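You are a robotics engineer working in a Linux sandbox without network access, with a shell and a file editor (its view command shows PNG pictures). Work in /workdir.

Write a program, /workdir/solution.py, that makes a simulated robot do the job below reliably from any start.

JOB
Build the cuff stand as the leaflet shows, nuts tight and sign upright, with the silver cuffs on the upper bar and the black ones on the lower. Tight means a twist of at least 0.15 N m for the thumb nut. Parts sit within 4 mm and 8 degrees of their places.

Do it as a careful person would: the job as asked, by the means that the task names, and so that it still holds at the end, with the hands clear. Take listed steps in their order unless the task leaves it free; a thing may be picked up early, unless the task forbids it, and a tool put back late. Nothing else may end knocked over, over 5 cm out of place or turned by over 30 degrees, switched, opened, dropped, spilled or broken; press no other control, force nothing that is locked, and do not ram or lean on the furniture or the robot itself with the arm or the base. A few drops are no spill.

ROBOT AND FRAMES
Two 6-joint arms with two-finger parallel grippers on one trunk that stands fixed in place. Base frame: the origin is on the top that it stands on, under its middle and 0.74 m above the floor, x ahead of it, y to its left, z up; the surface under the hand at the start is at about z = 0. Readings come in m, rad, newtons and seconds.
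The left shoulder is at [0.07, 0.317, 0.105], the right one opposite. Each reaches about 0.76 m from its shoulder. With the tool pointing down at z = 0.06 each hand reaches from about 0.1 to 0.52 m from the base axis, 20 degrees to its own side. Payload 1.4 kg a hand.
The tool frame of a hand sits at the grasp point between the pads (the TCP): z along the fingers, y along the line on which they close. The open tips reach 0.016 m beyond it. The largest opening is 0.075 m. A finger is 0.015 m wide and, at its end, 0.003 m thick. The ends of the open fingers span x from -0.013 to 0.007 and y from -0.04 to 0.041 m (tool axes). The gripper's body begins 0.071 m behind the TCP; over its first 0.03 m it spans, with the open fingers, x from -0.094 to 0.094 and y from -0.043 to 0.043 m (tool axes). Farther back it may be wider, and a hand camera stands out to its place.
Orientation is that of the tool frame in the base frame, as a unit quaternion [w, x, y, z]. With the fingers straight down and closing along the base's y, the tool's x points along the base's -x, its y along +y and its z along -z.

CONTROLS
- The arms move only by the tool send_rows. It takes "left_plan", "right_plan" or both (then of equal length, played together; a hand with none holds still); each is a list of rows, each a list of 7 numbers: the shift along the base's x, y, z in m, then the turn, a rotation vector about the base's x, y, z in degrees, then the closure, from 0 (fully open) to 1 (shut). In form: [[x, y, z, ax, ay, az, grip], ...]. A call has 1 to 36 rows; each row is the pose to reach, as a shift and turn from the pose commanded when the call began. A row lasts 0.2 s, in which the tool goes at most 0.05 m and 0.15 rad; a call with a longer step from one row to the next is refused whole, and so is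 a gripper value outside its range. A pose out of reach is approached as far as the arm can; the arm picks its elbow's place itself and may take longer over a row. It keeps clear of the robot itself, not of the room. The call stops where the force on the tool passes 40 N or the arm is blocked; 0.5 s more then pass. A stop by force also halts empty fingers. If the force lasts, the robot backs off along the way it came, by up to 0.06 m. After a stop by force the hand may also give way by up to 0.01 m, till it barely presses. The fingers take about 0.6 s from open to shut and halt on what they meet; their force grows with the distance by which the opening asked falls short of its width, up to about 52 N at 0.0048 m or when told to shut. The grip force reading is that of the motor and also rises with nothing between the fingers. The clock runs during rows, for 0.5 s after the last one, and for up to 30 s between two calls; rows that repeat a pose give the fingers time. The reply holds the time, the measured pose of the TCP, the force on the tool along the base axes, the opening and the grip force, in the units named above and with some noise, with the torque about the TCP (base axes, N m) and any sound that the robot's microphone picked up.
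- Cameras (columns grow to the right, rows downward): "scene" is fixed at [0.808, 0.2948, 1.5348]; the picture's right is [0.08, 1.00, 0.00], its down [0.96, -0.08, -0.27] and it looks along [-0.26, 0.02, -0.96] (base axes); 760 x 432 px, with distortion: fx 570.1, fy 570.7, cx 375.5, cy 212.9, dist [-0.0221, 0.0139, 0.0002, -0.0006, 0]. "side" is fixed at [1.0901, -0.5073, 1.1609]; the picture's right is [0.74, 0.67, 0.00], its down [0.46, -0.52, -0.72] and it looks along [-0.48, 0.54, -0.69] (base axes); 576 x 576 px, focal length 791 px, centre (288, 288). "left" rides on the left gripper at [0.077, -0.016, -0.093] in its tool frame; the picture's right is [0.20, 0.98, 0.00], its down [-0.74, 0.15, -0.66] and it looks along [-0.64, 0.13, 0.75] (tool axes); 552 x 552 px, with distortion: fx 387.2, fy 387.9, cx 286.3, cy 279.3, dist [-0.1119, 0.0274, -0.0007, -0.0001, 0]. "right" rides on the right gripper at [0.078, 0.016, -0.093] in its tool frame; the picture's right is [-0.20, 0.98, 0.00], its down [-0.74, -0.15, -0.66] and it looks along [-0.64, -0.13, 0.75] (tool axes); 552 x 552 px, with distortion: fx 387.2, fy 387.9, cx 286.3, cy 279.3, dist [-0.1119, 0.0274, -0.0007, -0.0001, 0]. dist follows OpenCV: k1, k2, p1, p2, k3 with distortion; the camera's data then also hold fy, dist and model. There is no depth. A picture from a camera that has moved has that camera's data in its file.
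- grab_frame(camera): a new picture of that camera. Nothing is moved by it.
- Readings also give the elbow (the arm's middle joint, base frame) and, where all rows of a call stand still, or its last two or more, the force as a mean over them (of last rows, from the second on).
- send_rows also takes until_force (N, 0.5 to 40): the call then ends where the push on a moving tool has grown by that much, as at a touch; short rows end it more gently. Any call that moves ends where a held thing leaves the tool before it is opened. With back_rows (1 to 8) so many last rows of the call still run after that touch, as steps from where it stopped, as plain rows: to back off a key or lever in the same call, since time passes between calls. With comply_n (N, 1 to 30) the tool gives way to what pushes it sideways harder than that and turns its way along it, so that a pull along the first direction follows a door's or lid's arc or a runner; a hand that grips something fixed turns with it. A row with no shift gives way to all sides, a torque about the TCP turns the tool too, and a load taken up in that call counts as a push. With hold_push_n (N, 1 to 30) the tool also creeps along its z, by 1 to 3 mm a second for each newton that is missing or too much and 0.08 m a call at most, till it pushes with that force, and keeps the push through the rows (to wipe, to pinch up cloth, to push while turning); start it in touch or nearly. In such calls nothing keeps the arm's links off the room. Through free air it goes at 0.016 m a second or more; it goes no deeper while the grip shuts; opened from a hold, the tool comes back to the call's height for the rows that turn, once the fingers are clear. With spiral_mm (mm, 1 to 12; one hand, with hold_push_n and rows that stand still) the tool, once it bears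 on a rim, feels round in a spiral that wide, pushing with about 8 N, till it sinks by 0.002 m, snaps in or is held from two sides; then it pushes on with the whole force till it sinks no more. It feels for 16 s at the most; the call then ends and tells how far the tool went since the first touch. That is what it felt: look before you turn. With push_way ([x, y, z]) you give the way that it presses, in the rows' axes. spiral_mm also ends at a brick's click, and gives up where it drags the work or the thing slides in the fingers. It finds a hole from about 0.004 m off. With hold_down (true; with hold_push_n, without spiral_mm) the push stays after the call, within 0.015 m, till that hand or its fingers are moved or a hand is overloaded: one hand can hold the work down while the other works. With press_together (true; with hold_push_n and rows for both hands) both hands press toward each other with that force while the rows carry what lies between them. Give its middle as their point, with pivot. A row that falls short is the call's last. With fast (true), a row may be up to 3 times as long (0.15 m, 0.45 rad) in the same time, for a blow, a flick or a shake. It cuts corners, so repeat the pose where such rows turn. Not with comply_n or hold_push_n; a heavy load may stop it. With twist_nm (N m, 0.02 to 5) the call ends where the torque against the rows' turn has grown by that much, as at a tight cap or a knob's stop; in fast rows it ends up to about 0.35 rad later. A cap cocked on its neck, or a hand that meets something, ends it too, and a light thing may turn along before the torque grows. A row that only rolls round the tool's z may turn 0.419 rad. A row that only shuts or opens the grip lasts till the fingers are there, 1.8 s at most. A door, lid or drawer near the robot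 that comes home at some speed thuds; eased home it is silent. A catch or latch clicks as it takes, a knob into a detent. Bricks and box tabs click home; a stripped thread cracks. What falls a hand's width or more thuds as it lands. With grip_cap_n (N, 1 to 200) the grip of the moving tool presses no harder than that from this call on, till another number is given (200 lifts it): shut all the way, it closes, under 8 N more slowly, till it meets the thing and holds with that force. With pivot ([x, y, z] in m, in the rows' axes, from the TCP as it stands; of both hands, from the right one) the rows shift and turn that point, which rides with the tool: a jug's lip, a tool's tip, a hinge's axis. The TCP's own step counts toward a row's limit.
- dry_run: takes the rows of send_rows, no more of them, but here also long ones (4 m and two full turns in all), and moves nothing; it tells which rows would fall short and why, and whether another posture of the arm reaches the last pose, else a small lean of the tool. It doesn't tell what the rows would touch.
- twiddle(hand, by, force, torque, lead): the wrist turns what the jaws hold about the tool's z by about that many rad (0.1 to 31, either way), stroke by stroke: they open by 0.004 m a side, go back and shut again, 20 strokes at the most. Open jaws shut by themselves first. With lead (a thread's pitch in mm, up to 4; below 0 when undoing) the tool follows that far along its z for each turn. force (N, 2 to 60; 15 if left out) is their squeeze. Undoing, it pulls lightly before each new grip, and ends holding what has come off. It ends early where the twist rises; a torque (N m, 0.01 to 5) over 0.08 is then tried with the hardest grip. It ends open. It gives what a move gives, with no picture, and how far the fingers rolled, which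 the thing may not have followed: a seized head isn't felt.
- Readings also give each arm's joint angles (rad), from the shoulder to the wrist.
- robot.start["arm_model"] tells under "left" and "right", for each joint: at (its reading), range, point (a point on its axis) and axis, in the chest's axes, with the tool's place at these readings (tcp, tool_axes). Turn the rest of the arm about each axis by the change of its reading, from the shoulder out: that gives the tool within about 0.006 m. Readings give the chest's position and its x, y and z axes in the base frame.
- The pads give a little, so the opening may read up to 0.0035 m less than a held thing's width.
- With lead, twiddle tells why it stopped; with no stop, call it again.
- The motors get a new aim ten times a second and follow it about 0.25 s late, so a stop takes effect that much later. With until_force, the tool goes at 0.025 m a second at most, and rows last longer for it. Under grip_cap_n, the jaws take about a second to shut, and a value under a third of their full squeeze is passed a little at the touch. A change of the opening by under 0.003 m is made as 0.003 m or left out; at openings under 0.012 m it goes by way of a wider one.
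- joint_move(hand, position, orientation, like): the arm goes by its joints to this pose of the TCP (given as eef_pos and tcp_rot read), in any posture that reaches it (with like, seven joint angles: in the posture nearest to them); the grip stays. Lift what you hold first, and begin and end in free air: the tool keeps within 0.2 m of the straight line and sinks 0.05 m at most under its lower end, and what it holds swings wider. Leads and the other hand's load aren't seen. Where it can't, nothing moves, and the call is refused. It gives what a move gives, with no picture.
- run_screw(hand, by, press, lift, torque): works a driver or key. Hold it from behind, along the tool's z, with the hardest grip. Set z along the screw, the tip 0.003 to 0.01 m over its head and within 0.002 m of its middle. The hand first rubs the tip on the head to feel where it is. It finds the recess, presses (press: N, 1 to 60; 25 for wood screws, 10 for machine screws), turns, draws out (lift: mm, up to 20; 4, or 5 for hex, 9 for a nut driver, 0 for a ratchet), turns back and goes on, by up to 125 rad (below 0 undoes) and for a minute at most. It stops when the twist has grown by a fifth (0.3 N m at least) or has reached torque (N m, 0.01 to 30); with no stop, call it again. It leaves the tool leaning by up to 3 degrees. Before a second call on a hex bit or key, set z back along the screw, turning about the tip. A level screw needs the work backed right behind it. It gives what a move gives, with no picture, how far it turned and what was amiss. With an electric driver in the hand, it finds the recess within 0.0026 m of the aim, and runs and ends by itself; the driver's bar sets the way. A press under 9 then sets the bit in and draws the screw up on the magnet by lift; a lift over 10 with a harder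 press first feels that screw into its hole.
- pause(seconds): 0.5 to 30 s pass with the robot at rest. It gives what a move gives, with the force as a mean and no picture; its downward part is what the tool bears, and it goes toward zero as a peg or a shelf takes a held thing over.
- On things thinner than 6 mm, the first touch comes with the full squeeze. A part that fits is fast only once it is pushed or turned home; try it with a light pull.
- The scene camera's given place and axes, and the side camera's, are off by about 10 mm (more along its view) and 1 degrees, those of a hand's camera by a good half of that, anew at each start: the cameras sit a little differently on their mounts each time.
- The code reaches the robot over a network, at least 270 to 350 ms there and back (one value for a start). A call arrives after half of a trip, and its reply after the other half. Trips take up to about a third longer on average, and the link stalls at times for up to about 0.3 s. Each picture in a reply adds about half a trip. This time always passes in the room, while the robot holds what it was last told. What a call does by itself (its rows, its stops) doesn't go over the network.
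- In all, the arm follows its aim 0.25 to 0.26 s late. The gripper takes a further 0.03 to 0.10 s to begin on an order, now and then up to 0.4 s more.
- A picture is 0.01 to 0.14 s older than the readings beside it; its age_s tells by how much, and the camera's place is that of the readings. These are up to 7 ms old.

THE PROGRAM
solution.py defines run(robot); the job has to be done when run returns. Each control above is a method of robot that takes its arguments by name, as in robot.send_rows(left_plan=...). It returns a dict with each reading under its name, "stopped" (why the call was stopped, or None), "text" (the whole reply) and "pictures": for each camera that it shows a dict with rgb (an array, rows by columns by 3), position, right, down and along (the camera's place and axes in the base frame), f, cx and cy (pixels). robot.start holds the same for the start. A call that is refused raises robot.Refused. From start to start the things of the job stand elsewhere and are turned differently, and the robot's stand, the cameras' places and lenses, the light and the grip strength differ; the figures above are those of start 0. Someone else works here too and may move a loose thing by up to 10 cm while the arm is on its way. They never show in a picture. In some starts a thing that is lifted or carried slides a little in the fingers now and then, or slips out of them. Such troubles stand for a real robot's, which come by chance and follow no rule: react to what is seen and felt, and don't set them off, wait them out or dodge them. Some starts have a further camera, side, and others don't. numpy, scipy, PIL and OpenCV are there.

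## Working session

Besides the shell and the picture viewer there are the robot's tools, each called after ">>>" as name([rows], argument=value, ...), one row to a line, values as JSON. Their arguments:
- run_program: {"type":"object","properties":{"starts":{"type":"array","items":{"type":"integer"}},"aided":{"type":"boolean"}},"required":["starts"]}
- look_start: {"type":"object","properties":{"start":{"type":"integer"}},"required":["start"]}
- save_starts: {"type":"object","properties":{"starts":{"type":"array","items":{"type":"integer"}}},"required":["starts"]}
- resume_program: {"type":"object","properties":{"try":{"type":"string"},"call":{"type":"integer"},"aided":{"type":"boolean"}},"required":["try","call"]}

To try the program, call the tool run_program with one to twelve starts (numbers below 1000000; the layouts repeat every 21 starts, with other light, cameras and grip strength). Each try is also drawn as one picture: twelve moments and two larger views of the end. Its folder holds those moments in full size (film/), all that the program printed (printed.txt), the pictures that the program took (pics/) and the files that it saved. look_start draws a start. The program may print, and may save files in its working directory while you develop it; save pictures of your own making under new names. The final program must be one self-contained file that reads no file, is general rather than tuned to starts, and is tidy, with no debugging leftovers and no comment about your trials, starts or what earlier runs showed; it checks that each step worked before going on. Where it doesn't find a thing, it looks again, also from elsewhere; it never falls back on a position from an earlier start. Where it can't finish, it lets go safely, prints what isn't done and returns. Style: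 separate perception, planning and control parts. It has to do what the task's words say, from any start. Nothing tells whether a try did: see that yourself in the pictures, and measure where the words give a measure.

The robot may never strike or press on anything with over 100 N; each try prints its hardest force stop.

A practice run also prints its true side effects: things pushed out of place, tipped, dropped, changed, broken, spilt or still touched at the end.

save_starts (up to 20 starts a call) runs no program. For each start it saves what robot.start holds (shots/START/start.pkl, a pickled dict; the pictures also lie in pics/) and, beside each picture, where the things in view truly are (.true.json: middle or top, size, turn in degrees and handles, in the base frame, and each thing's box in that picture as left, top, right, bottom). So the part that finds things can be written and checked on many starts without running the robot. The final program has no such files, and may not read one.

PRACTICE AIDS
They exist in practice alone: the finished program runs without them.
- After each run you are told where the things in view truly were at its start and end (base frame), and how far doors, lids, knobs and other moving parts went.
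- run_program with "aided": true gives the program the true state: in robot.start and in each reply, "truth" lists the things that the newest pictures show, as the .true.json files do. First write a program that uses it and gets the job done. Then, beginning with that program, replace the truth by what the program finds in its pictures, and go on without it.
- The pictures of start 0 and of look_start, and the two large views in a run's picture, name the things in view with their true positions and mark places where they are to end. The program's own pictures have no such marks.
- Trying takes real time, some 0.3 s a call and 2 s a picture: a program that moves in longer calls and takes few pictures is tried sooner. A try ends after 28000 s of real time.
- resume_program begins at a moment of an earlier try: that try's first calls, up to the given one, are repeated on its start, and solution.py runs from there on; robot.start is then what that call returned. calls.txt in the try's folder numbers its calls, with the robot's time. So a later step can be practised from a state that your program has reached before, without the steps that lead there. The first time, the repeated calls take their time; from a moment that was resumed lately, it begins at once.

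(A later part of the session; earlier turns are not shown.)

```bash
                detour, other = best_of((planner.regrasp(step.kind, T, ways, room, room), body) for body, T, room in parts)
                print('detour', detour.cost)  # dev
                if detour.cost + 1 < plan.cost:
                    self.take(other, detour.grasp)
                    self.set_down(detour.way)
                    continue
            if plan.grasp:
                return self.take(body, plan.grasp)
            break
        raise Trouble(f'there is no way to take the {step.name}')

    def put_on(self, step):
        seat = self.fitted[step.seat]
        if not (self.held and self.held.kind is step.kind):
            self.fetch(step)
        way = self.way_on(seat, step.way)
        (self.slide_on if isinstance(step.kind, Cuff) else self.insert)(seat, way)
        if step.kind is NUT:
            self.start_thread(seat, way)
        self.leave_on(step)

    def leave_on(self, step):
        self.fitted[step.name] = self.held
        self.let_go(step.way[-1], step.kind.play, self.fitted[step.seat])

    def misfit(self, step):
        """How far a fitted part is seen to be from its place, as a share of what the job allows."""
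        body, seat = self.fitted[step.name], self.fitted[step.seat]
        for distance in (None, 0.17, 0.22):
            if distance:
                self.look_at(body, distance)
            self.look_at_seat(seat, 0.5)
            if self.eyes.share_in_view(body) > 0.2 and self.eyes.see(body, spread((6, 6, 8), 8)):
                break
        else:
            self.scout.give_up_on(self.fitted.pop(step.name))
            raise Trouble(f'the {step.name} is not on the stand')
        body.state, off = SURE, motion_between(step.way[-1], body.T)
        print('fitted', off * np.repeat([1000, 57.3], 3))  # dev
        if isinstance(step.kind, Cuff):
            return max(abs(off[0]) / PLACE_TOLERANCE, abs(off[3]) / TURN_TOLERANCE)
        if np.hypot(*off[:2]) > 0.006:
            self.belief.attach(self.fitted.pop(step.name), None)
            raise Trouble(f'the {step.name} has missed its place')
        return 0.0 if step.kind is NUT else off[2] / PLACE_TOLERANCE

    def adjust(self, step):
        """Takes hold of a part that sits amiss, and puts it right."""
        belief, body, seat = self.belief, self.fitted[step.name], self.fitted[step.seat]
        ways = [belief.where(seat) @ step.way[-2:]]
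        plan = self.planner.transfer(step.kind, belief.where(body), ways, self.planner.room(body))
        if not plan.grasp:
            raise Trouble(f'the {step.name} sits amiss and is out of reach')
        self.grab(body, plan.grasp)
        try:
            self.sight_in(seat, 0.5)
            self.hang(seat, step.way) if isinstance(step.kind, Cuff) else self.push_home(seat, step.way[-1])
        finally:
            self.leave_on(step)

    def fit(self, step):
        if step.name not in self.fitted:
            self.put_on(step)
        for allowed in (0.65, 0.65, 1.0):
            if self.misfit(step) < allowed:
                break
            self.adjust(step)
        else:
            raise Trouble(f'the {step.name} does not sit right')
        if step.kind is NUT:
            self.screw_down(self.fitted[step.name], self.fitted[step.seat])

    def inspect(self):
        """Looks once more at the parts that no nut holds, and puts right what has shifted."""
        for step in LEAFLET[::-1]:
            if step.kind is SIGN or isinstance(step.kind, Cuff):
                self.fit(step)

    # The whole

    def steps(self):
        return [('finding the parts', self.survey), ('placing the base', self.place_base), ('making room', self.make_room),
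                *((step.name, functools.partial(self.fit, step)) for step in LEAFLET), ('last check', self.inspect)]

    def recover(self):
        self.back_out()
        try:
            self.put_back()
        except Trouble:
            self.back_out()

    def attempt(self, name, action):
        """Tries a step till it has worked; tells whether it has."""
        for count in range(TRIES):
            try:
                if count:
                    self.recover()
                action()
                return True
            except Trouble as trouble:
                print(f'{name}: {trouble}')
                import traceback, sys; traceback.print_exc(file=sys.stdout)  # dev
        return False

    def withdraw(self):
        """Frees the hand and raises it, well away from the stand."""
        self.recover()
        base = self.belief.base
        right_of_arm = base.T is not None and base.T[1, 3] < self.belief.arm.foot[1]
        self.travel(np.r_[(-35 if right_of_arm else 45) * DEG, Router.RAISED[1:]])

    def do(self):
        """Does the job as far as it can; gives the names of the steps that are not done."""
        steps = self.steps()
        while steps and self.attempt(*steps[0]):
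            del steps[0]
        self.attempt('withdrawing', self.withdraw)
        return [name for name, _ in steps]


def run(robot):
    undone = Job(robot).do()
    print('Not done: ' + ', '.join(undone) if undone else 'The cuff stand is built.')
E
python3 - <<'E'
def sub(f,a,b,n=1):
    s=open(f).read(); assert s.count(a)>=1,(f,a); open(f,'w').write(s.replace(a,b) if n==0 else s.replace(a,b,n))
def cut(f,a,b,new):
    s=open(f).read(); i=s.index(a); j=s.index(b,i) if b else len(s); open(f,'w').write(s[:i]+new+s[j:])
f='src/e_belief.py'
sub(f,'''        self.state = MISSING
''','''        self.state = MISSING

    @property
    def placed(self):
        return self.T is not None and (self.parent is None or self.parent.slot is None or self.parent.placed)
''')
sub(f,"if body.kind and body.state != MISSING]","if body.kind and body.placed]")
sub(f,'''        self.place(self.camera, CAMERA_MOUNT, spread((3, 4, 5.5), 0.4), self.hand)
''','''        self.place(self.camera, CAMERA_MOUNT, spread((3, 4, 5.5), 0.4), self.hand)
        self.place(self.sign, INTO_HOLDER[-1], spread((2, 0.7, 0.4), (2, 0.3, 0.5)), self.holder)
''')
f='src/e2_eyes.py'
sub(f,"        if len(kind.stances) > 1:\n","        if len(kind.stances) > 1 and not any(other.parent is body for other in belief.things()):\n")
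f='src/e3_finding.py'
cut(f,'''    def search(self''','''def note_find''','''    def search(self, picture, camera, strictness=1.0):
        """Looks in the picture for each thing that is missing."""
        belief = self.belief
        known = [body for body in belief.things() if body.state != MISSING and body is not belief.board]
        view = self.overview(picture, camera, known) if self.missing() else None
        for body in self.missing() if view else []:
            look = LOOKS[body.kind]
            find = view.find(body.kind, belief.board.T, [place for kind, place in self.mistakes if kind is body.kind])
            note_find(body.name, find)  # dev
            if find.score > strictness * look.clear:
                self.sight(body, find.T, camera, look.doubt)
                self.hide(view, body)

    def give_up_on(self, body):
        """The body is not where it was thought to be. Only the base, with all on it, is still kept clear of."""
        belief = self.belief
        self.mistakes.append((body.kind, belief.where(body)[:3, 3]))
        belief.attach(body, None)
        body.state, body.T = MISSING, body.T if body is belief.base else None

    def notice_moves(self):
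        """Looks with the scene camera whether loose things have been moved, and if so, where to."""
        belief, picture, moved = self.belief, self.scene_picture(), []
        riders = [body for body in belief.things() if body.parent not in (None, belief.holder)]
        view = self.overview(picture, belief.scene, riders)
        for body in belief.stock if view else []:
            find = body.state == SURE and body.parent is None and view.find_again(body.kind, body.T)
            if find:
                before, body.sighting = body.sighting or Find(LOOKS[body.kind].clear, body.T), find
                if find.score < 0.6 * before.score or np.linalg.norm((find.T - before.T)[:2, 3]) > 0.013:
                    print('   MOVED?', body.name, round(before.score, 2), round(find.score, 2), (find.T - before.T)[:2, 3] * 1000)  # dev
                    body.state, self.mistakes = MISSING, []
                    moved.append(body)
        if moved:
            self.search(picture, belief.scene)
        for body in moved:
            body.state = SIGHTED


''')
f='src/f_planning.py'
sub(f,'''    """The things that the arm has to keep clear of."""

    def __init__(self, belief, placed):
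        self.belief, self.arm, self.stand, self.placed = belief, belief.arm, belief.stand, placed
''','''    """The things that the arm has to keep clear of. A lenient room is for checking a move that is under way."""

    def __init__(self, belief, placed, lenient=False):
        self.belief, self.arm, self.stand, self.placed = belief, belief.arm, belief.stand, placed
        self.least = (0.0, -1.5 * MM, 1 * MM) if lenient else (2 * DEG, 0.7 * MM, 4 * MM)
''')
sub(f,"np.where(room > 2 * DEG, 2 * np.exp(-np.abs(room) / (5 * DEG)), np.inf)","np.where(room > self.least[0], 2 * np.exp(-np.abs(room) / (5 * DEG)), np.inf)")
sub(f,"np.where((fingers > 0.7 * MM) & (rest > 4 * MM), strain, np.inf)","np.where((fingers > self.least[1]) & (rest > self.least[2]), strain, np.inf)")
sub(f,"strain = 2 * np.exp(-np.abs(fingers) / (2 * MM)) + 4 * np.exp(-np.abs(rest) / (6 * MM))","strain = 2 * np.exp(-np.maximum(fingers, 0) / (2 * MM)) + 4 * np.exp(-np.maximum(rest, 0) / (6 * MM))")
sub(f,"    def room(self, *leave_out):","    def room(self, *leave_out, lenient=False):")
sub(f,"return Room(belief, belief.fixtures() + placed)","return Room(belief, belief.fixtures() + placed, lenient)")
cut(f,'''    def way_for(self''','''    def best_grasps(self''','''    def can_take(self, body, grasp):
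        room, moves = self.room(body, lenient=True), taking(self.belief.where(body) @ grasp.T)[None]
        return np.isfinite(room.joint_strain(moves)[0]) and np.isfinite(room.space_strain(moves, [grasp.opening])[0])

    def way_for(self, body, ways):
        """The best of the ways for the part as it sits in the fingers."""
        room, moves = self.room(lenient=True), np.array([leaving(way, inverse(body.T)) for way in ways])
        openings = np.full(len(moves), min(self.belief.opening + LET_GO, FULL_OPENING))
        costs = cheapest(room.joint_strain(moves), lambda k: room.space_strain(moves[k], openings[k]), 1)
        if not np.isfinite(costs).any():
            raise Trouble(f'there is no way for the {body.name} as it sits in the fingers')
        return ways[costs.argmin()]

    def lay_down(self, body):
        """A way to a free place for the part in the fingers."""
        kind, twins = body.kind, np.array(body.kind.twins)
        twins = twins[np.argsort((kind.rest @ twins @ inverse(body.T))[:, 2, 2])[:2]]
        rests = (self.free_rests(kind, self.room())[:, None] @ twins).reshape(-1, 4, 4)
        if not len(rests):
            raise Trouble(f'there is no free place for the {body.name}')
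        return self.way_for(body, np.stack([shift(z=LIFT) @ rests, rests], axis=1))

''')
sub(f,'''def taking(tools):''','''def best_of(plans):
    """The cheapest of some pairs of a plan and the part that it is for."""
    return min(plans, key=lambda pair: pair[0].cost, default=(NO_PLAN, None))


def taking(tools):''')
sub(f,'''if cost < best.cost else best
        return best
''','''if cost < best.cost else best
        if not best.grasp:
            raise Trouble('there is no way to move the base')
        return best
''')
sub(f,"BACK_OFF, LIFT, LET_GO, STROKE_STEP = 0.045, 0.035, 0.009, 6 * DEG","BACK_OFF, LIFT, LET_GO, STROKE_STEP = 0.045, 0.035, 0.011, 6 * DEG")
sub(f,"pool.width[usable[k[go]]] + LET_GO","pool.width[usable[k[go]]] + LET_GO - 2 * MM")
sub(f,"pool.width + LET_GO,","pool.width + LET_GO - 2 * MM,",0)
E
python3 - <<'E'
import re
f='/workdir/src/f_planning.py'; s=open(f).read()
s=s.replace("LET_GO - 2 * MM","LET_GO").replace("0.045, 0.035, 0.011,","0.045, 0.035, 0.009,").replace("min(self.belief.opening + LET_GO, FULL_OPENING))","min(self.belief.opening + LET_GO, FULL_OPENING))")
open(f,'w').write(s)
f='/workdir/src/h_skills.py'; s=open(f).read()
s=s.replace("""        self.way_out, self.out_opening = [hand.wanted @ shift(z=-0.035)], min(belief.opening + LET_GO, FULL_OPENING)
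""","""        self.way_out, self.out_opening = [hand.wanted @ shift(z=-0.035)], min(self.grasp.width + LET_GO, FULL_OPENING)
""")
open(f,'w').write(s)
E
cat > dev/sim.py <<'E'
"""dev only: runs the real job code without physics or pictures, to test the planning. python3 dev/sim.py [-v] layouts..."""
import os; os.environ['OMP_NUM_THREADS']=os.environ['OPENBLAS_NUM_THREADS']='1'
from aid import *
import g_control; g_control.VERBOSE=False
from i_job import *
from p1 import layout,fill
from truth import start
import traceback,io,contextlib
POOLS={}
def make(s,jitter=0):
    class R: pass
    r=R(); r.start=start(s%21); job=Job(r); b=job.belief; h=job.hand; job.planner.pools=POOLS
    rnd=np.random.default_rng(s); b.errors*=0; fill(b,s%21)
    if s>=21:
        job.planner.random=rnd; b.errors[0]=rnd.standard_normal(6)*b.OFFSET_DOUBT; b.foot.T=b.foot.T@shift(*rnd.standard_normal(2)*.006)
        for x in rnd.permutation([x for x in b.stock if x.kind not in(HOLDER,BASE)])[:2]:
            for _ in range(50):
                T=shift(*rnd.uniform(-.07,.07,2))@x.T; c=carry(inverse(b.board.T)@T,x.kind.shape.corners)
                if job.planner.room(x).side_gaps(x.kind,T[None])[0]>.005 and (np.abs(c[:,:2])<[.42,.17]).all(): x.T=T; break
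    b.P*=1e-4
    for x in b.stock: x.state=SIGHTED
    job.t=0; job.pics=0; job.drag=None
    def play(readings,opening=None,push=0.,midway=False):
        q=np.array(readings); job.t+=.2*len(q)+.9
        if (np.minimum(q-b.arm.limits[:,0],b.arm.limits[:,1]-q)<0).any(): raise Trouble('JOINT LIMIT')
        if (b.arm.own_gap(q)<0).any(): raise Trouble('SELF')
        if opening is not None:
            h.asked_opening=opening
            b.opening=opening if opening>0 else job.width
        h.target=b.posture=q[-1]; tight=[x for x in b.things() if x.kind is NUT and x.parent not in(None,b.hand) and apart(b.where(x),h.T)[0]<.03]
        tz=.5 if tight and tight[0].T[2,3]<(tight[0].parent.kind.body+52.2)*MM else .08
        h.reply={'left_torque':[0,0,tz],'time':job.t}
    h.play=play; job.width=.02
    class E:
        def snap(s): job.pics+=1
        def see_fingers(s): pass
        def share_in_view(s,x): return 1.
        def see(s,x,*a,**k): b.P*=1e-4; return True
        see_lying=recognise=see
    job.eyes=E(); job.scout.notice_moves=lambda:None; job.scout.search=lambda *a:None
    grab,cb,sd,db=job.grab,job.carry_base,job.screw_down,job.drag_base
    def grab2(body,grasp): job.width=grasp.width-.001; grab(body,grasp)
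    def cb2(plan): job.width=plan.grasp.width; print('carry',plan.cost); cb(plan)
    def db2(plan): job.width=0; print('carry-drag',plan.cost); db(plan._replace(way=[plan.way[0],plan.way[-1]@pose(-.02*unit((inverse(plan.way[-1])@plan.way[0])[:3,3])*-1)]))
    def sd2(*a): job.width=.023; sd(*a)
    job.grab,job.carry_base,job.screw_down,job.drag_base=grab2,cb2,sd2,db2
    return job
if __name__=='__main__':
  V='-v' in sys.argv
  for s in [int(a) for a in sys.argv[1:] if a!='-v']:
    job=make(s); b=job.belief; t0=time.time(); out=io.StringIO(); res='OK'
    with contextlib.redirect_stdout(out):
        for name,f in job.steps()[:-1]+[('out',job.withdraw)]:
            print('@'+name.replace(' ','_'))
            if not job.attempt(name,f): res='FAIL'; break
    if V: print(out.getvalue())
    W=b.base.T; v=W[:3,3]-b.arm.foot; L=out.getvalue().split('\n')
    log=' '.join(l if not l[-1].isdigit() else ' '.join(l.split()[:-1])+' %.1f'%float(l.split()[-1]) for l in L if l.startswith(('@','direct','detour','aside','carry'))).replace('direct ','').replace('detour ','/')
    for a in('@finding_the_parts ','@placing_the_base ','@making_room ',' @out'): log=log.replace(a,'')
    print(s,res,'| r %.2f brg %.0f rel %.0f'%(np.linalg.norm(v[:2]),heading(v)/DEG,wrap(heading(W[:3,1])-heading(v))/DEG),'%.0fs cpu %.0fs |'%(job.t,time.time()-t0),log,[l[20:60] for l in L if l.startswith('a_geometry.Trouble')] or '',flush=True)
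E
cat > dev/p1.py <<'E'
from aid import *
from truth import things,start
def layout(s):
    ts=things(s)
    for k in (s+21,):
        if k<40: ts+=[t for t in things(k) if not any(np.linalg.norm(np.subtract(t['centre'],o['centre']))<.004 and t['name']==o['name'] for o in ts)]
    L=true_poses(ts); D=dict(L)
    if 'holder' not in D and 'sign' in D: L.append(('holder',D['sign']@shift(z=-.0275)))
    if 'board' not in D and 'sign' in D: L.append(('board',shift(*(D['sign'][:2,3]-[.095,.07]),.009)@turn(Z,np.pi/2)))
    return L
def fill(b,s):
    for k,T in layout(s):
        x=[x for x in b.bodies if x.kind is KINDS[k] and x.T is None]
        if x: b.place(x[0],T,spread(1,1))
def world(s):
    d=start(1); arm=Arm(d['arm_model']['left'],np.array(d['chest position']))
    b=Belief(arm,np.zeros(6),read_pose(d,'right')); b.errors*=0; fill(b,s); b.P*=1e-4; return b,Planner(b)
E
time bash dev/simall.sh 0 5 16 13
```

```text
0 FAIL | r 0.28 brg 3 rel 46 319s cpu 53s | carry-drag 2.5 carry 6.2 @sign 0.4 @short /2.3 0.9 @tall /2.5 1.1 @lbar 1.1 @ubar /4.7 2.5 @lnut 1.1 ['no room to turn the nut', 'no room to turn the nut', 'no room to turn the nut', 'no room to turn the nut', 'no room to turn the nut', 'no room to turn the nut']
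5 FAIL | r 0.28 brg -0 rel -51 288s cpu 32s | carry-drag 5.1 carry 8.9 @sign 0.4 @short /2.9 1.5 @tall /6.2 3.6 @lbar 1.0 @ubar 2.6 @lnut 0.9 ['no room to turn the nut', 'no room to turn the nut', 'no room to turn the nut', 'no room to turn the nut', 'no room to turn the nut', 'no room to turn the nut']
13 FAIL | r 0.31 brg 16 rel 55 285s cpu 29s | carry 6.9 aside nut inf 2.6 @sign 0.6 @short /3.3 1.8 @tall /3.9 2.1 @lbar 1.2 @ubar 3.0 @lnut 0.9 ['no room to turn the nut', 'no room to turn the nut', 'no room to turn the nut', 'no room to turn the nut', 'no room to turn the nut', 'no room to turn the nut']
16 FAIL | r 0.31 brg 3 rel 51 275s cpu 33s | carry 9.8 aside nut inf 2.2 @sign 0.4 @short /3.1 1.2 @tall /3.2 1.1 @lbar 1.0 @ubar 3.1 @lnut 0.9 ['no room to turn the nut', 'no room to turn the nut', 'no room to turn the nut', 'no room to turn the nut', 'no room to turn the nut', 'no room to turn the nut']
real	1m59.909s
user	2m26.694s
sys	0m1.800s
```

```bash
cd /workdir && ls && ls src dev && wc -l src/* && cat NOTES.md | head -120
```

```text
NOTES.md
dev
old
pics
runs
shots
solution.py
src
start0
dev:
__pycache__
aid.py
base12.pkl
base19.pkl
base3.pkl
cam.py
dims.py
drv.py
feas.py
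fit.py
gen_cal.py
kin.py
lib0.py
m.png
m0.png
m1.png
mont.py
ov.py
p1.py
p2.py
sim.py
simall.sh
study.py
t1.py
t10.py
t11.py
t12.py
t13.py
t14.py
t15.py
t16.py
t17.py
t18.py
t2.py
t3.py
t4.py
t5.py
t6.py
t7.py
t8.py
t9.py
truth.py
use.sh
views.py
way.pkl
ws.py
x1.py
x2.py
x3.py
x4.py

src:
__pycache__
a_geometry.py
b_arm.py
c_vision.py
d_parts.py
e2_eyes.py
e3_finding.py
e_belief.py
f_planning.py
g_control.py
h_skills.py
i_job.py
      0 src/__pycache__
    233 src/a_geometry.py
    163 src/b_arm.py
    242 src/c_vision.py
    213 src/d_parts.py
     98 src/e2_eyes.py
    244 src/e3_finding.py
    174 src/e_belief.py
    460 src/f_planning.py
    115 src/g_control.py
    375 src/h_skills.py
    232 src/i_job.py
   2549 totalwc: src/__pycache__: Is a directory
```

```bash
cd /workdir; cat src/a_geometry.py src/b_arm.py
```

```text
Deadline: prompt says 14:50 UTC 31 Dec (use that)
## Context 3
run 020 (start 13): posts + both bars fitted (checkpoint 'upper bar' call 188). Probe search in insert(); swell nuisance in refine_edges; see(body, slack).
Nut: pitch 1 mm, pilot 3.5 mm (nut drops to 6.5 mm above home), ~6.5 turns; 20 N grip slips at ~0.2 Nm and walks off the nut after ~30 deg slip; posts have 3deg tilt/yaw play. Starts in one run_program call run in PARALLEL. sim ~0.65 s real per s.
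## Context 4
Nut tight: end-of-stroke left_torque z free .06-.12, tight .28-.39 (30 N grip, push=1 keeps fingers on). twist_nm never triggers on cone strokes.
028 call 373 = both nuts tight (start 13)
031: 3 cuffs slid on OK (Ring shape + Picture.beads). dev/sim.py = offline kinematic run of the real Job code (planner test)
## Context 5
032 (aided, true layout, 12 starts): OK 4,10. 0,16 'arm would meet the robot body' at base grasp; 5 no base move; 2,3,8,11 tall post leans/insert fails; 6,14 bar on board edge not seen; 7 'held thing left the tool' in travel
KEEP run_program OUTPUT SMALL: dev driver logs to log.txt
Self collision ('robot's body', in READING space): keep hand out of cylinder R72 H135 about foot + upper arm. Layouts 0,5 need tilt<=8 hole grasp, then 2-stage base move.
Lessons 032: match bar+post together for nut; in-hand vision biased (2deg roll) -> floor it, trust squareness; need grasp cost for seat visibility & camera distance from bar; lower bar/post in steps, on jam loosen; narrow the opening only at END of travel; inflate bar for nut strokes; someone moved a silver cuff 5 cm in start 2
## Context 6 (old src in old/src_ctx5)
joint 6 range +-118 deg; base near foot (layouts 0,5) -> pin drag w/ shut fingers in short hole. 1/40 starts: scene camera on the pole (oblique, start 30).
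import functools
import itertools
from collections import namedtuple

import cv2
import numpy as np
from scipy.spatial import ConvexHull
from scipy.spatial.transform import Rotation

MM = 0.001
DEG = np.pi / 180
X, Y, Z = np.eye(3)


class Trouble(Exception):
    """A step did not work, or there is no way to do it."""


# ----------------------------------------------------------------------------------------------
# Geometry: poses are 4 x 4 matrices, small motions are (shift, rotation vector) in a pose's axes
# ----------------------------------------------------------------------------------------------

def unit(v):
    v = np.asarray(v, float)
    return v / np.maximum(np.linalg.norm(v, axis=-1, keepdims=True), 1e-12)


def wrap(angle, period=2 * np.pi):
    return (angle + period / 2) % period - period / 2


def pose(at=(0, 0, 0), axes=None):
    T = np.eye(4)
    T[:3, 3] = at
    if axes is not None:
        T[:3, :3] = axes
    return T


def shift(x=0.0, y=0.0, z=0.0):
    return pose((x, y, z))


def turn(axis, angle):
    return pose(axes=cv2.Rodrigues(np.asarray(axis, float) * angle)[0])


def inverse(T):
    return pose(-T[:3, :3].T @ T[:3, 3], T[:3, :3].T)


def carry(T, points):
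    """Points from a pose's axes to those that it is given in; T may be a stack of poses."""
    if T.ndim == 2:
        return np.asarray(points) @ T[:3, :3].T + T[:3, 3]
    return points @ np.swapaxes(T[..., :3, :3], -1, -2) + T[..., None, :3, 3]


def rotation_vector(R):
    v = np.array([R[2, 1] - R[1, 2], R[0, 2] - R[2, 0], R[1, 0] - R[0, 1]]) / 2
    sine, cosine = np.linalg.norm(v), (np.trace(R) - 1) / 2
    if cosine < -0.9:
        return Rotation.from_matrix(R).as_rotvec()
    return v * (np.arctan2(sine, cosine) / sine if sine > 1e-9 else 1.0)


def nudged(T, motion):
    return T @ pose(motion[:3], cv2.Rodrigues(np.array(motion[3:6], float))[0])


def motion_between(A, B):
    """The small motion m for which nudged(A, m) is B."""
    D = inverse(A) @ B
    return np.r_[D[:3, 3], rotation_vector(D[:3, :3])]


def blend(A, B, share):
    return nudged(A, share * motion_between(A, B))


def apart(A, B):
    """Distance and angle between two poses."""
    m = motion_between(A, B)
    return np.linalg.norm(m[:3]), np.linalg.norm(m[3:])


def heading(v):
    return np.arctan2(v[1], v[0])


def lean(T):
    """Angle between a pose's z and the vertical."""
    return np.arccos(np.clip(T[2, 2], -1, 1))


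def spread(shifts, turns):
    """Covariance of a small motion from its standard deviations in mm and degrees."""
    return np.diag(np.r_[np.broadcast_to(shifts, 3) * MM, np.broadcast_to(turns, 3) * DEG] ** 2)


class Solid:
    """A convex piece, with its face planes and its edges."""

    def __init__(self, corners, round_about=None):
        self.corners, self.round_about = np.asarray(corners, float), round_about
        hull = ConvexHull(self.corners)
        _, first = np.unique(np.round(hull.equations * [1, 1, 1, 10], 4) + 0.0, axis=0, return_index=True)
        self.planes = hull.equations[first]
        self.centre = (self.corners.min(0) + self.corners.max(0)) / 2
        self.half = np.ptp(self.corners, axis=0) / 2
        self.radius = np.linalg.norm(self.corners - self.centre, axis=1).max()
        self.edges = []
        for i, (facet, neighbours) in enumerate(zip(hull.simplices, hull.neighbors)):
            for k, j in enumerate(neighbours):
                a, b = hull.equations[i, :3], hull.equations[j, :3]
                if i < j and a @ b < 0.9999:
                    self.edges.append((*self.corners[np.delete(facet, k)], a, b))

    def distance(self, points):
        """Distance from the box or cylinder around the piece; negative inside."""
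        off = np.abs(points - self.centre)
        if self.round_about is None:
            beyond = off - self.half
        else:
            i, j, k = np.roll([0, 1, 2], -self.round_about)
            beyond = np.stack([off[..., i] - self.half[i], np.hypot(off[..., j], off[..., k]) - self.half[j]], -1)
        return np.linalg.norm(np.maximum(beyond, 0), axis=-1) + np.minimum(beyond.max(-1), 0)

    def blocks(self, points, eye, margin):
        """Whether the sight lines from the points to the eye pass through the piece."""
        start = points @ self.planes[:, :3].T + self.planes[:, 3] - margin
        slope = self.planes[:, :3] @ eye + self.planes[:, 3] - margin - start
        cross = -start / np.where(np.abs(slope) < 1e-12, 1e-12, slope)
        enter = np.where(slope < 0, cross, 0).max(1)
        leave = np.where(slope >= 0, cross, 1).min(1)
        return enter < leave


def box(xs, ys, zs, rounding=0.0):
    """A box from its ranges in mm; a single number is a width about zero."""
    ranges = [(-r / 2, r / 2) if np.isscalar(r) else r for r in (xs, ys, zs)]
    corners = np.array(list(itertools.product(*ranges)), float)
    if rounding:
        signs = np.array(list(itertools.product((-1, 1), repeat=3)))
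        insets = [order for inset in ((0, 0.732, 0.732), (0.268, 0.268, 0.732)) for order in itertools.permutations(inset)]
        corners = np.vstack([corners - rounding * signs * inset for inset in sorted(set(insets))])
    return Solid(corners * MM)


def prism(sides, levels, axis=2):
    """A regular prism or cone from (place along the axis, width across flats) pairs in mm."""
    angles = (np.arange(sides) + 0.5) * 2 * np.pi / sides
    grow = 0.5 / np.cos(np.pi / sides) if sides == 4 else 0.5
    corners = [(grow * w * np.cos(a), grow * w * np.sin(a), h) for h, w in levels for a in angles]
    return Solid(np.roll(np.array(corners), axis - 2, axis=1) * MM, axis if sides > 4 else None)


def outline(corners, normal, closed=True):
    """Edges drawn on a face, such as the rim of a hole, from corners in mm."""
    corners, normal = np.array(corners, float) * MM, np.array(normal, float)
    pairs = zip(corners, np.roll(corners, -1, 0)) if closed else zip(corners, corners[1:])
    return [(a, b, normal, normal) for a, b in pairs]


def rectangle(x, y, width, depth, z, up=1):
    corners = [(x + i * width / 2, y + j * depth / 2, z) for i, j in ((-1, -1), (1, -1), (1, 1), (-1, 1))]
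    return outline(corners, up * Z)


def circle(diameter, z, up=1):
    angles = np.arange(16) * np.pi / 8
    return outline([(diameter / 2 * np.cos(a), diameter / 2 * np.sin(a), z) for a in angles], up * Z)


class Shape:
    """Convex pieces, with points along their edges that are matched to pictures."""
    roughness = 1.0

    def __init__(self, solids, marks=(), spacing=2.0, edges=None, bare=False, swell=0.15):
        self.solids, self.bare, self.swell = list(solids), bare, swell * MM
        edges = [e for s in self.solids for e in s.edges] if edges is None else edges
        rows = []
        for a, b, left, right in [*edges, *marks]:
            length = np.linalg.norm(b - a)
            count = max(1, round(length / (spacing * MM)))
            for share in (np.arange(count) + 0.5) / count:
                rows.append(np.r_[a + share * (b - a), (b - a) / length, left, right])
        self.points, self.tangents, self.left, self.right = np.split(np.array(rows), 4, axis=1)
        bend = (self.left * self.right).sum(1)
        self.sharp = (bend < 0.85) | (bend > 0.99999)
        self.corners = np.vstack([s.corners for s in self.solids])
        self.radius = np.linalg.norm(self.corners, axis=1).max()

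    def distance(self, points):
        return np.min([s.distance(points) for s in self.solids], axis=0)

    def blocks(self, points, eye, margin):
        hidden = np.zeros(len(points), bool)
        rays = unit(points - eye)
        for solid in self.solids:
            near = np.linalg.norm(np.cross(rays, solid.centre - eye), axis=1) < solid.radius + 2 * abs(margin)
            if near.any():
                hidden[near] |= solid.blocks(points[near], eye, margin)
        return hidden

    def seen_from(self, eye):
        """Indices of the edge points that show from there."""
        rays = unit(eye - self.points)
        left, right = (rays * self.left).sum(1), (rays * self.right).sum(1)
        shown = np.flatnonzero(np.where(self.sharp, np.maximum(left, right) > 0.03, left * right < 0))
        if self.bare:
            return shown
        starts = self.points[shown] + rays[shown] * 0.6 * MM
        return shown[~self.blocks(starts, eye, -0.05 * MM)]


class Ring(Shape):
    """An open ring of beads about x, gap down. Only its outline is matched; else it counts as a cylinder."""
    roughness = 1.6

    def __init__(self, length, width, bore, gap):
        angles = np.linspace(gap - np.pi, np.pi - gap, 19)
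        self.ways = np.c_[0 * angles, np.sin(angles), np.cos(angles)]
        self.wall = Shape(Solid([(x * X + across * way) / 2 * MM for x in (-length, length) for across in (bore, width)
                                 for way in pair]) for pair in zip(self.ways, self.ways[1:]))
        edges = [edge for plate in self.wall.solids for edge in plate.edges]
        super().__init__([prism(24, [(-length / 2, width), (length / 2, width)], 0)], edges=edges, spacing=3, swell=0.4)

    def seen_from(self, eye):
        rays = unit(self.points - eye)
        aside = unit(np.cross(rays, self.tangents)) * 0.15 * MM
        left, right = (self.wall.blocks(self.points + 0.1 * rays + k * aside, eye, 0) for k in (-1, 1))
        return np.flatnonzero(left != right)
from a_geometry import *  # dev


# ----------------------------------------------------------------------------------------------
# The left arm: kinematics, its errors, and the room that it takes up
# ----------------------------------------------------------------------------------------------

CAMERA_MOUNT = pose((0.0776, -0.0162, -0.0935), Rotation.from_matrix(
    [[0.2037, -0.7385, -0.6427], [0.9790, 0.1536, 0.1337], [0.0, -0.6565, 0.7543]]).as_matrix())
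FULL_OPENING = 0.075


class Arm:
    """Closed-form kinematics, measured off the robot's arm model. Works on stacks of postures."""

    def __init__(self, model, chest):
        self.joints = [i for i, axis in enumerate(model['axis']) if np.linalg.norm(axis) > 0.5]
        self.limits = np.array(model['range'])[self.joints]
        square = np.array([0, 0, 1, 0, 1, 0]) * np.pi / 2
        T, points = pose(), []
        for i, angle in zip(self.joints, square):
            point = np.add(model['point'][i], chest)
            points.append(carry(T, point))
            T = T @ pose(point) @ turn(unit(model['axis'][i]), angle - model['at'][i]) @ pose(-point)
        tcp = carry(T, np.add(model['tcp'], chest))
        self.foot = points[0] * [1, 1, 0]
        self.shoulder = (points[1] - self.foot)[[0, 2]]
        self.upper = points[2][2] - points[1][2]
        self.fore = (points[3] - points[2])[[0, 2]]
        self.wrist = points[4][0] - points[3][0]
        self.tool = np.array([points[5][2] - tcp[2], 0, tcp[0] - points[4][0]])

    def chain(self, q):
        """Tool poses, and the shoulder, elbow, forearm ends, wrist centre and the wrist's axes."""
        q = np.asarray(q, float)
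        q1, q2, q3, q4, q5, q6 = np.moveaxis(q[..., None], -2, 0)
        out, side = np.cos(q1) * X - np.sin(q1) * Y, np.sin(q1) * X + np.cos(q1) * Y

        def pitched(angle):
            return np.cos(angle) * out - np.sin(angle) * Z, np.sin(angle) * out + np.cos(angle) * Z

        shoulder = self.foot + self.shoulder[0] * out + self.shoulder[1] * Z
        elbow = shoulder + self.upper * pitched(q2)[1]
        ahead, up = pitched(q2 + q3 - np.pi / 2)
        knuckle = elbow + self.fore[1] * up
        bend = knuckle + self.fore[0] * ahead
        ahead, up = pitched(q2 + q3 + q4 - np.pi / 2)
        centre = bend + self.wrist * ahead
        z, across = np.sin(q5) * ahead - np.cos(q5) * side, np.cos(q5) * ahead + np.sin(q5) * side
        x, y = -np.cos(q6) * up - np.sin(q6) * across, np.cos(q6) * across - np.sin(q6) * up
        T = np.zeros(q.shape[:-1] + (4, 4))
        T[..., :3, :] = np.stack([x, y, z, centre + self.tool[0] * x + self.tool[2] * z], axis=-1)
        T[..., 3, 3] = 1
        return T, (shoulder, elbow, knuckle, bend, centre, side, up)

    def forward(self, q):
        return self.chain(q)[0]

    def backward(self, T):
        """Postures for tool poses, not held to the joints' limits; NaN where out of reach."""
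        x, _, z, at = np.moveaxis(np.asarray(T)[..., :3, :], -1, 0)
        centre = at - self.tool[0] * x - self.tool[2] * z - self.foot
        q1 = -np.arctan2(centre[..., 1], centre[..., 0])
        cos, sin = np.cos(q1)[..., None], np.sin(q1)[..., None]
        out, side = cos * X - sin * Y, sin * X + cos * Y
        q5 = np.arccos(np.clip(-(z * side).sum(-1), -1, 1))
        pitch = np.arctan2(-z[..., 2], (z * out).sum(-1))
        up = np.sin(pitch)[..., None] * out + np.cos(pitch)[..., None] * Z
        q6 = np.arctan2((x * np.cross(z, up)).sum(-1), -(x * up).sum(-1))
        far = (centre * out).sum(-1) - self.shoulder[0] - self.wrist * np.cos(pitch)
        high = centre[..., 2] - self.shoulder[1] + self.wrist * np.sin(pitch)
        fore = np.linalg.norm(self.fore)
        cosine = (far ** 2 + high ** 2 - self.upper ** 2 - fore ** 2) / (2 * self.upper * fore)
        fold = np.where(np.abs(cosine) < 1, np.arccos(np.clip(cosine, -1, 1)), np.nan)
        q2 = np.arctan2(far, high) - np.arctan2(fore * np.sin(fold), self.upper + fore * np.cos(fold))
        q3 = fold + np.arctan2(self.fore[1], self.fore[0])
        return np.stack([q1, q2, q3, pitch - q2 - q3 + np.pi / 2, q5, q6], axis=-1)

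    def weight_torques(self, q, load):
        """Rough torque of gravity on each joint (N m), with a load (kg) at the fingers."""
        T, (shoulder, elbow, knuckle, bend, centre, side, up) = self.chain(q)
        z, tcp = T[..., :3, 2], T[..., :3, 3]
        masses = [(1, (shoulder + elbow) / 2, 1.4), (2, (knuckle + bend) / 2, 1.0), (3, (bend + centre) / 2, 0.45),
                  (5, centre + 0.045 * z + 0.002 * T[..., :3, 0], 0.95), (5, tcp, load)]
        joints = [(shoulder, 0 * side), (shoulder, side), (elbow, side), (bend, side), (centre, up), (centre, -z)]
        return np.stack([sum(9.81 * mass * (axis * np.cross(Z, at - point)).sum(-1)
                             for link, at, mass in masses if link >= j)
                         for j, (point, axis) in enumerate(joints)], axis=-1)

    def room(self, q):
        """Least distance of any joint from the end of its useful range (rad); negative if beyond."""
        low = np.maximum(self.limits[:, 0], [-1.9, -0.85, 0.42, -1.5, 0.25, -3])
        high = np.minimum(self.limits[:, 1], [1.3, 2.0, 2.75, 2.0, 2.89, 3])
        return np.nan_to_num(np.minimum(q - low, high - q).min(-1), nan=-1.0)

    def link_balls(self, q):
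        """Centres and radii of balls that cover the upper arm, the forearm and the wrist."""
        _, (shoulder, elbow, knuckle, bend, centre, side, up) = self.chain(q)
        balls = [(shoulder + s * (elbow - shoulder), 0.04) for s in np.linspace(0, 1, 7)]
        balls += [(knuckle + s * (bend - knuckle), 0.038) for s in np.linspace(0, 1, 7)]
        balls += [(bend + k * 0.025 * side, 0.04) for k in (-1, 1)]
        balls += [(centre + 0.06 * up, 0.042), ((centre + bend) / 2 + 0.045 * up, 0.04)]
        return np.stack([b[0] for b in balls], axis=-2), np.array([b[1] for b in balls])

    def own_gap(self, q):
        """How far the hand is from the arm's foot and upper arm."""
        links, thick = self.link_balls(q)
        centres, radii = carry(self.forward(q), HAND_BALLS[:, :3]), HAND_BALLS[:, 3]
        upper = np.linalg.norm(centres[..., None, :] - links[..., None, :7, :], axis=-1) - thick[:7]
        return (np.minimum(upper.min(-1), FOOT.distance(centres - self.foot)) - radii).min(-1)


FINGER_SECTIONS = [(15.4, -6, 2.8), (0, -16.7, 5.0), (-13, -28.5, 7.6), (-34, -48, 16), (-47, -68, 21),
                   (-55, -94, 24), (-71, -94, 24)]
FINGER_FRONT = 7.3
FINGER_OUTLINE = [(7.54, 19.77, -42.93), (7.15, 7.57, -12.83), (7.0, 2.78, 15.02), (6.45, -0.06, 14.21),
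                  (-4.03, -0.02, 14.27), (-16.54, -0.06, 0.16), (-47.84, 2.08, -34.42)]


def hand_shape(opening):
    """The hand as its own camera sees it; only the fingers' outline is matched to pictures."""
    solids, edges = [box((-85, 14), 130, (-95, -61))], []
    for sign in (-1, 1):
        def place(x, y, z):
            return np.array([x, sign * (opening / 2 / MM + y), z]) * MM

        for sections in (FINGER_SECTIONS[:3], FINGER_SECTIONS[2:5], FINGER_SECTIONS[4:]):
            solids.append(Solid([place(x, y, z) for z, back, thick in sections
                                 for x in (FINGER_FRONT, back) for y in (max(-0.06 * z, 0), thick)]))
        corners = np.array([place(*c) for c in FINGER_OUTLINE])
        for a, b in list(zip(corners, corners[1:]))[:6 if opening > (0.055 if sign < 0 else 0.03) else 2]:
            toward = unit(CAMERA_MOUNT[:3, 3] - a)
            edges.append((a + 0.1 * (b - a), b + 0.1 * (a - b), toward, toward))
    return Shape(solids), Shape(solids, edges=edges, spacing=1.5, bare=True, swell=0.001)


def finger_balls():
    """Balls (x, y, z, radius in the tool's axes) that cover the shut fingers."""
    balls = []
    levels, backs, thicks = np.array(FINGER_SECTIONS[::-1], float).T
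    for z in (14, 10, 6, 1, -5, -12, -20, -29, -39, -50, -61):
        back, radius = np.interp(z, levels, backs), np.interp(z, levels, thicks) / 2
        for x in np.linspace(FINGER_FRONT - radius, back + radius, int((FINGER_FRONT - back) / (radius + 4)) + 2):
            balls += [(x, sign * radius, z, radius) for sign in (-1, 1)]
    return np.array(balls) * MM


def palm_balls():
    """The same for the gripper's body, the wrist and the camera on its stalk."""
    balls = [(x, y, -81, 13) for x in np.linspace(-82, 2, 5) for y in np.linspace(-36, 36, 5)]
    balls += [(-44, 0, z, 33) for z in range(-110, -200, -20)] + [(-78, 0, -103, 22)]
    balls += [(82 - 100 * s, -17 + 13 * s, -105 - 20 * s, 8) for s in np.linspace(0.2, 1, 7)] + [(82, -17, -103, 20)]
    return np.array(balls) * MM


FINGER_BALLS, PALM_BALLS = finger_balls(), palm_balls()
HAND_BALLS = np.vstack([PALM_BALLS, np.array([(0, y, z, 8) for y in (-35, 0, 35) for z in (8, -25)]) * MM])
FOOT = prism(12, [(0, 149), (135, 149)])


def opened_fingers(openings):
    """The finger balls' centres for each opening."""
    return FINGER_BALLS[:, :3] + np.sign(FINGER_BALLS[:, 1:2]) * Y * np.asarray(openings)[..., None, None] / 2
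```

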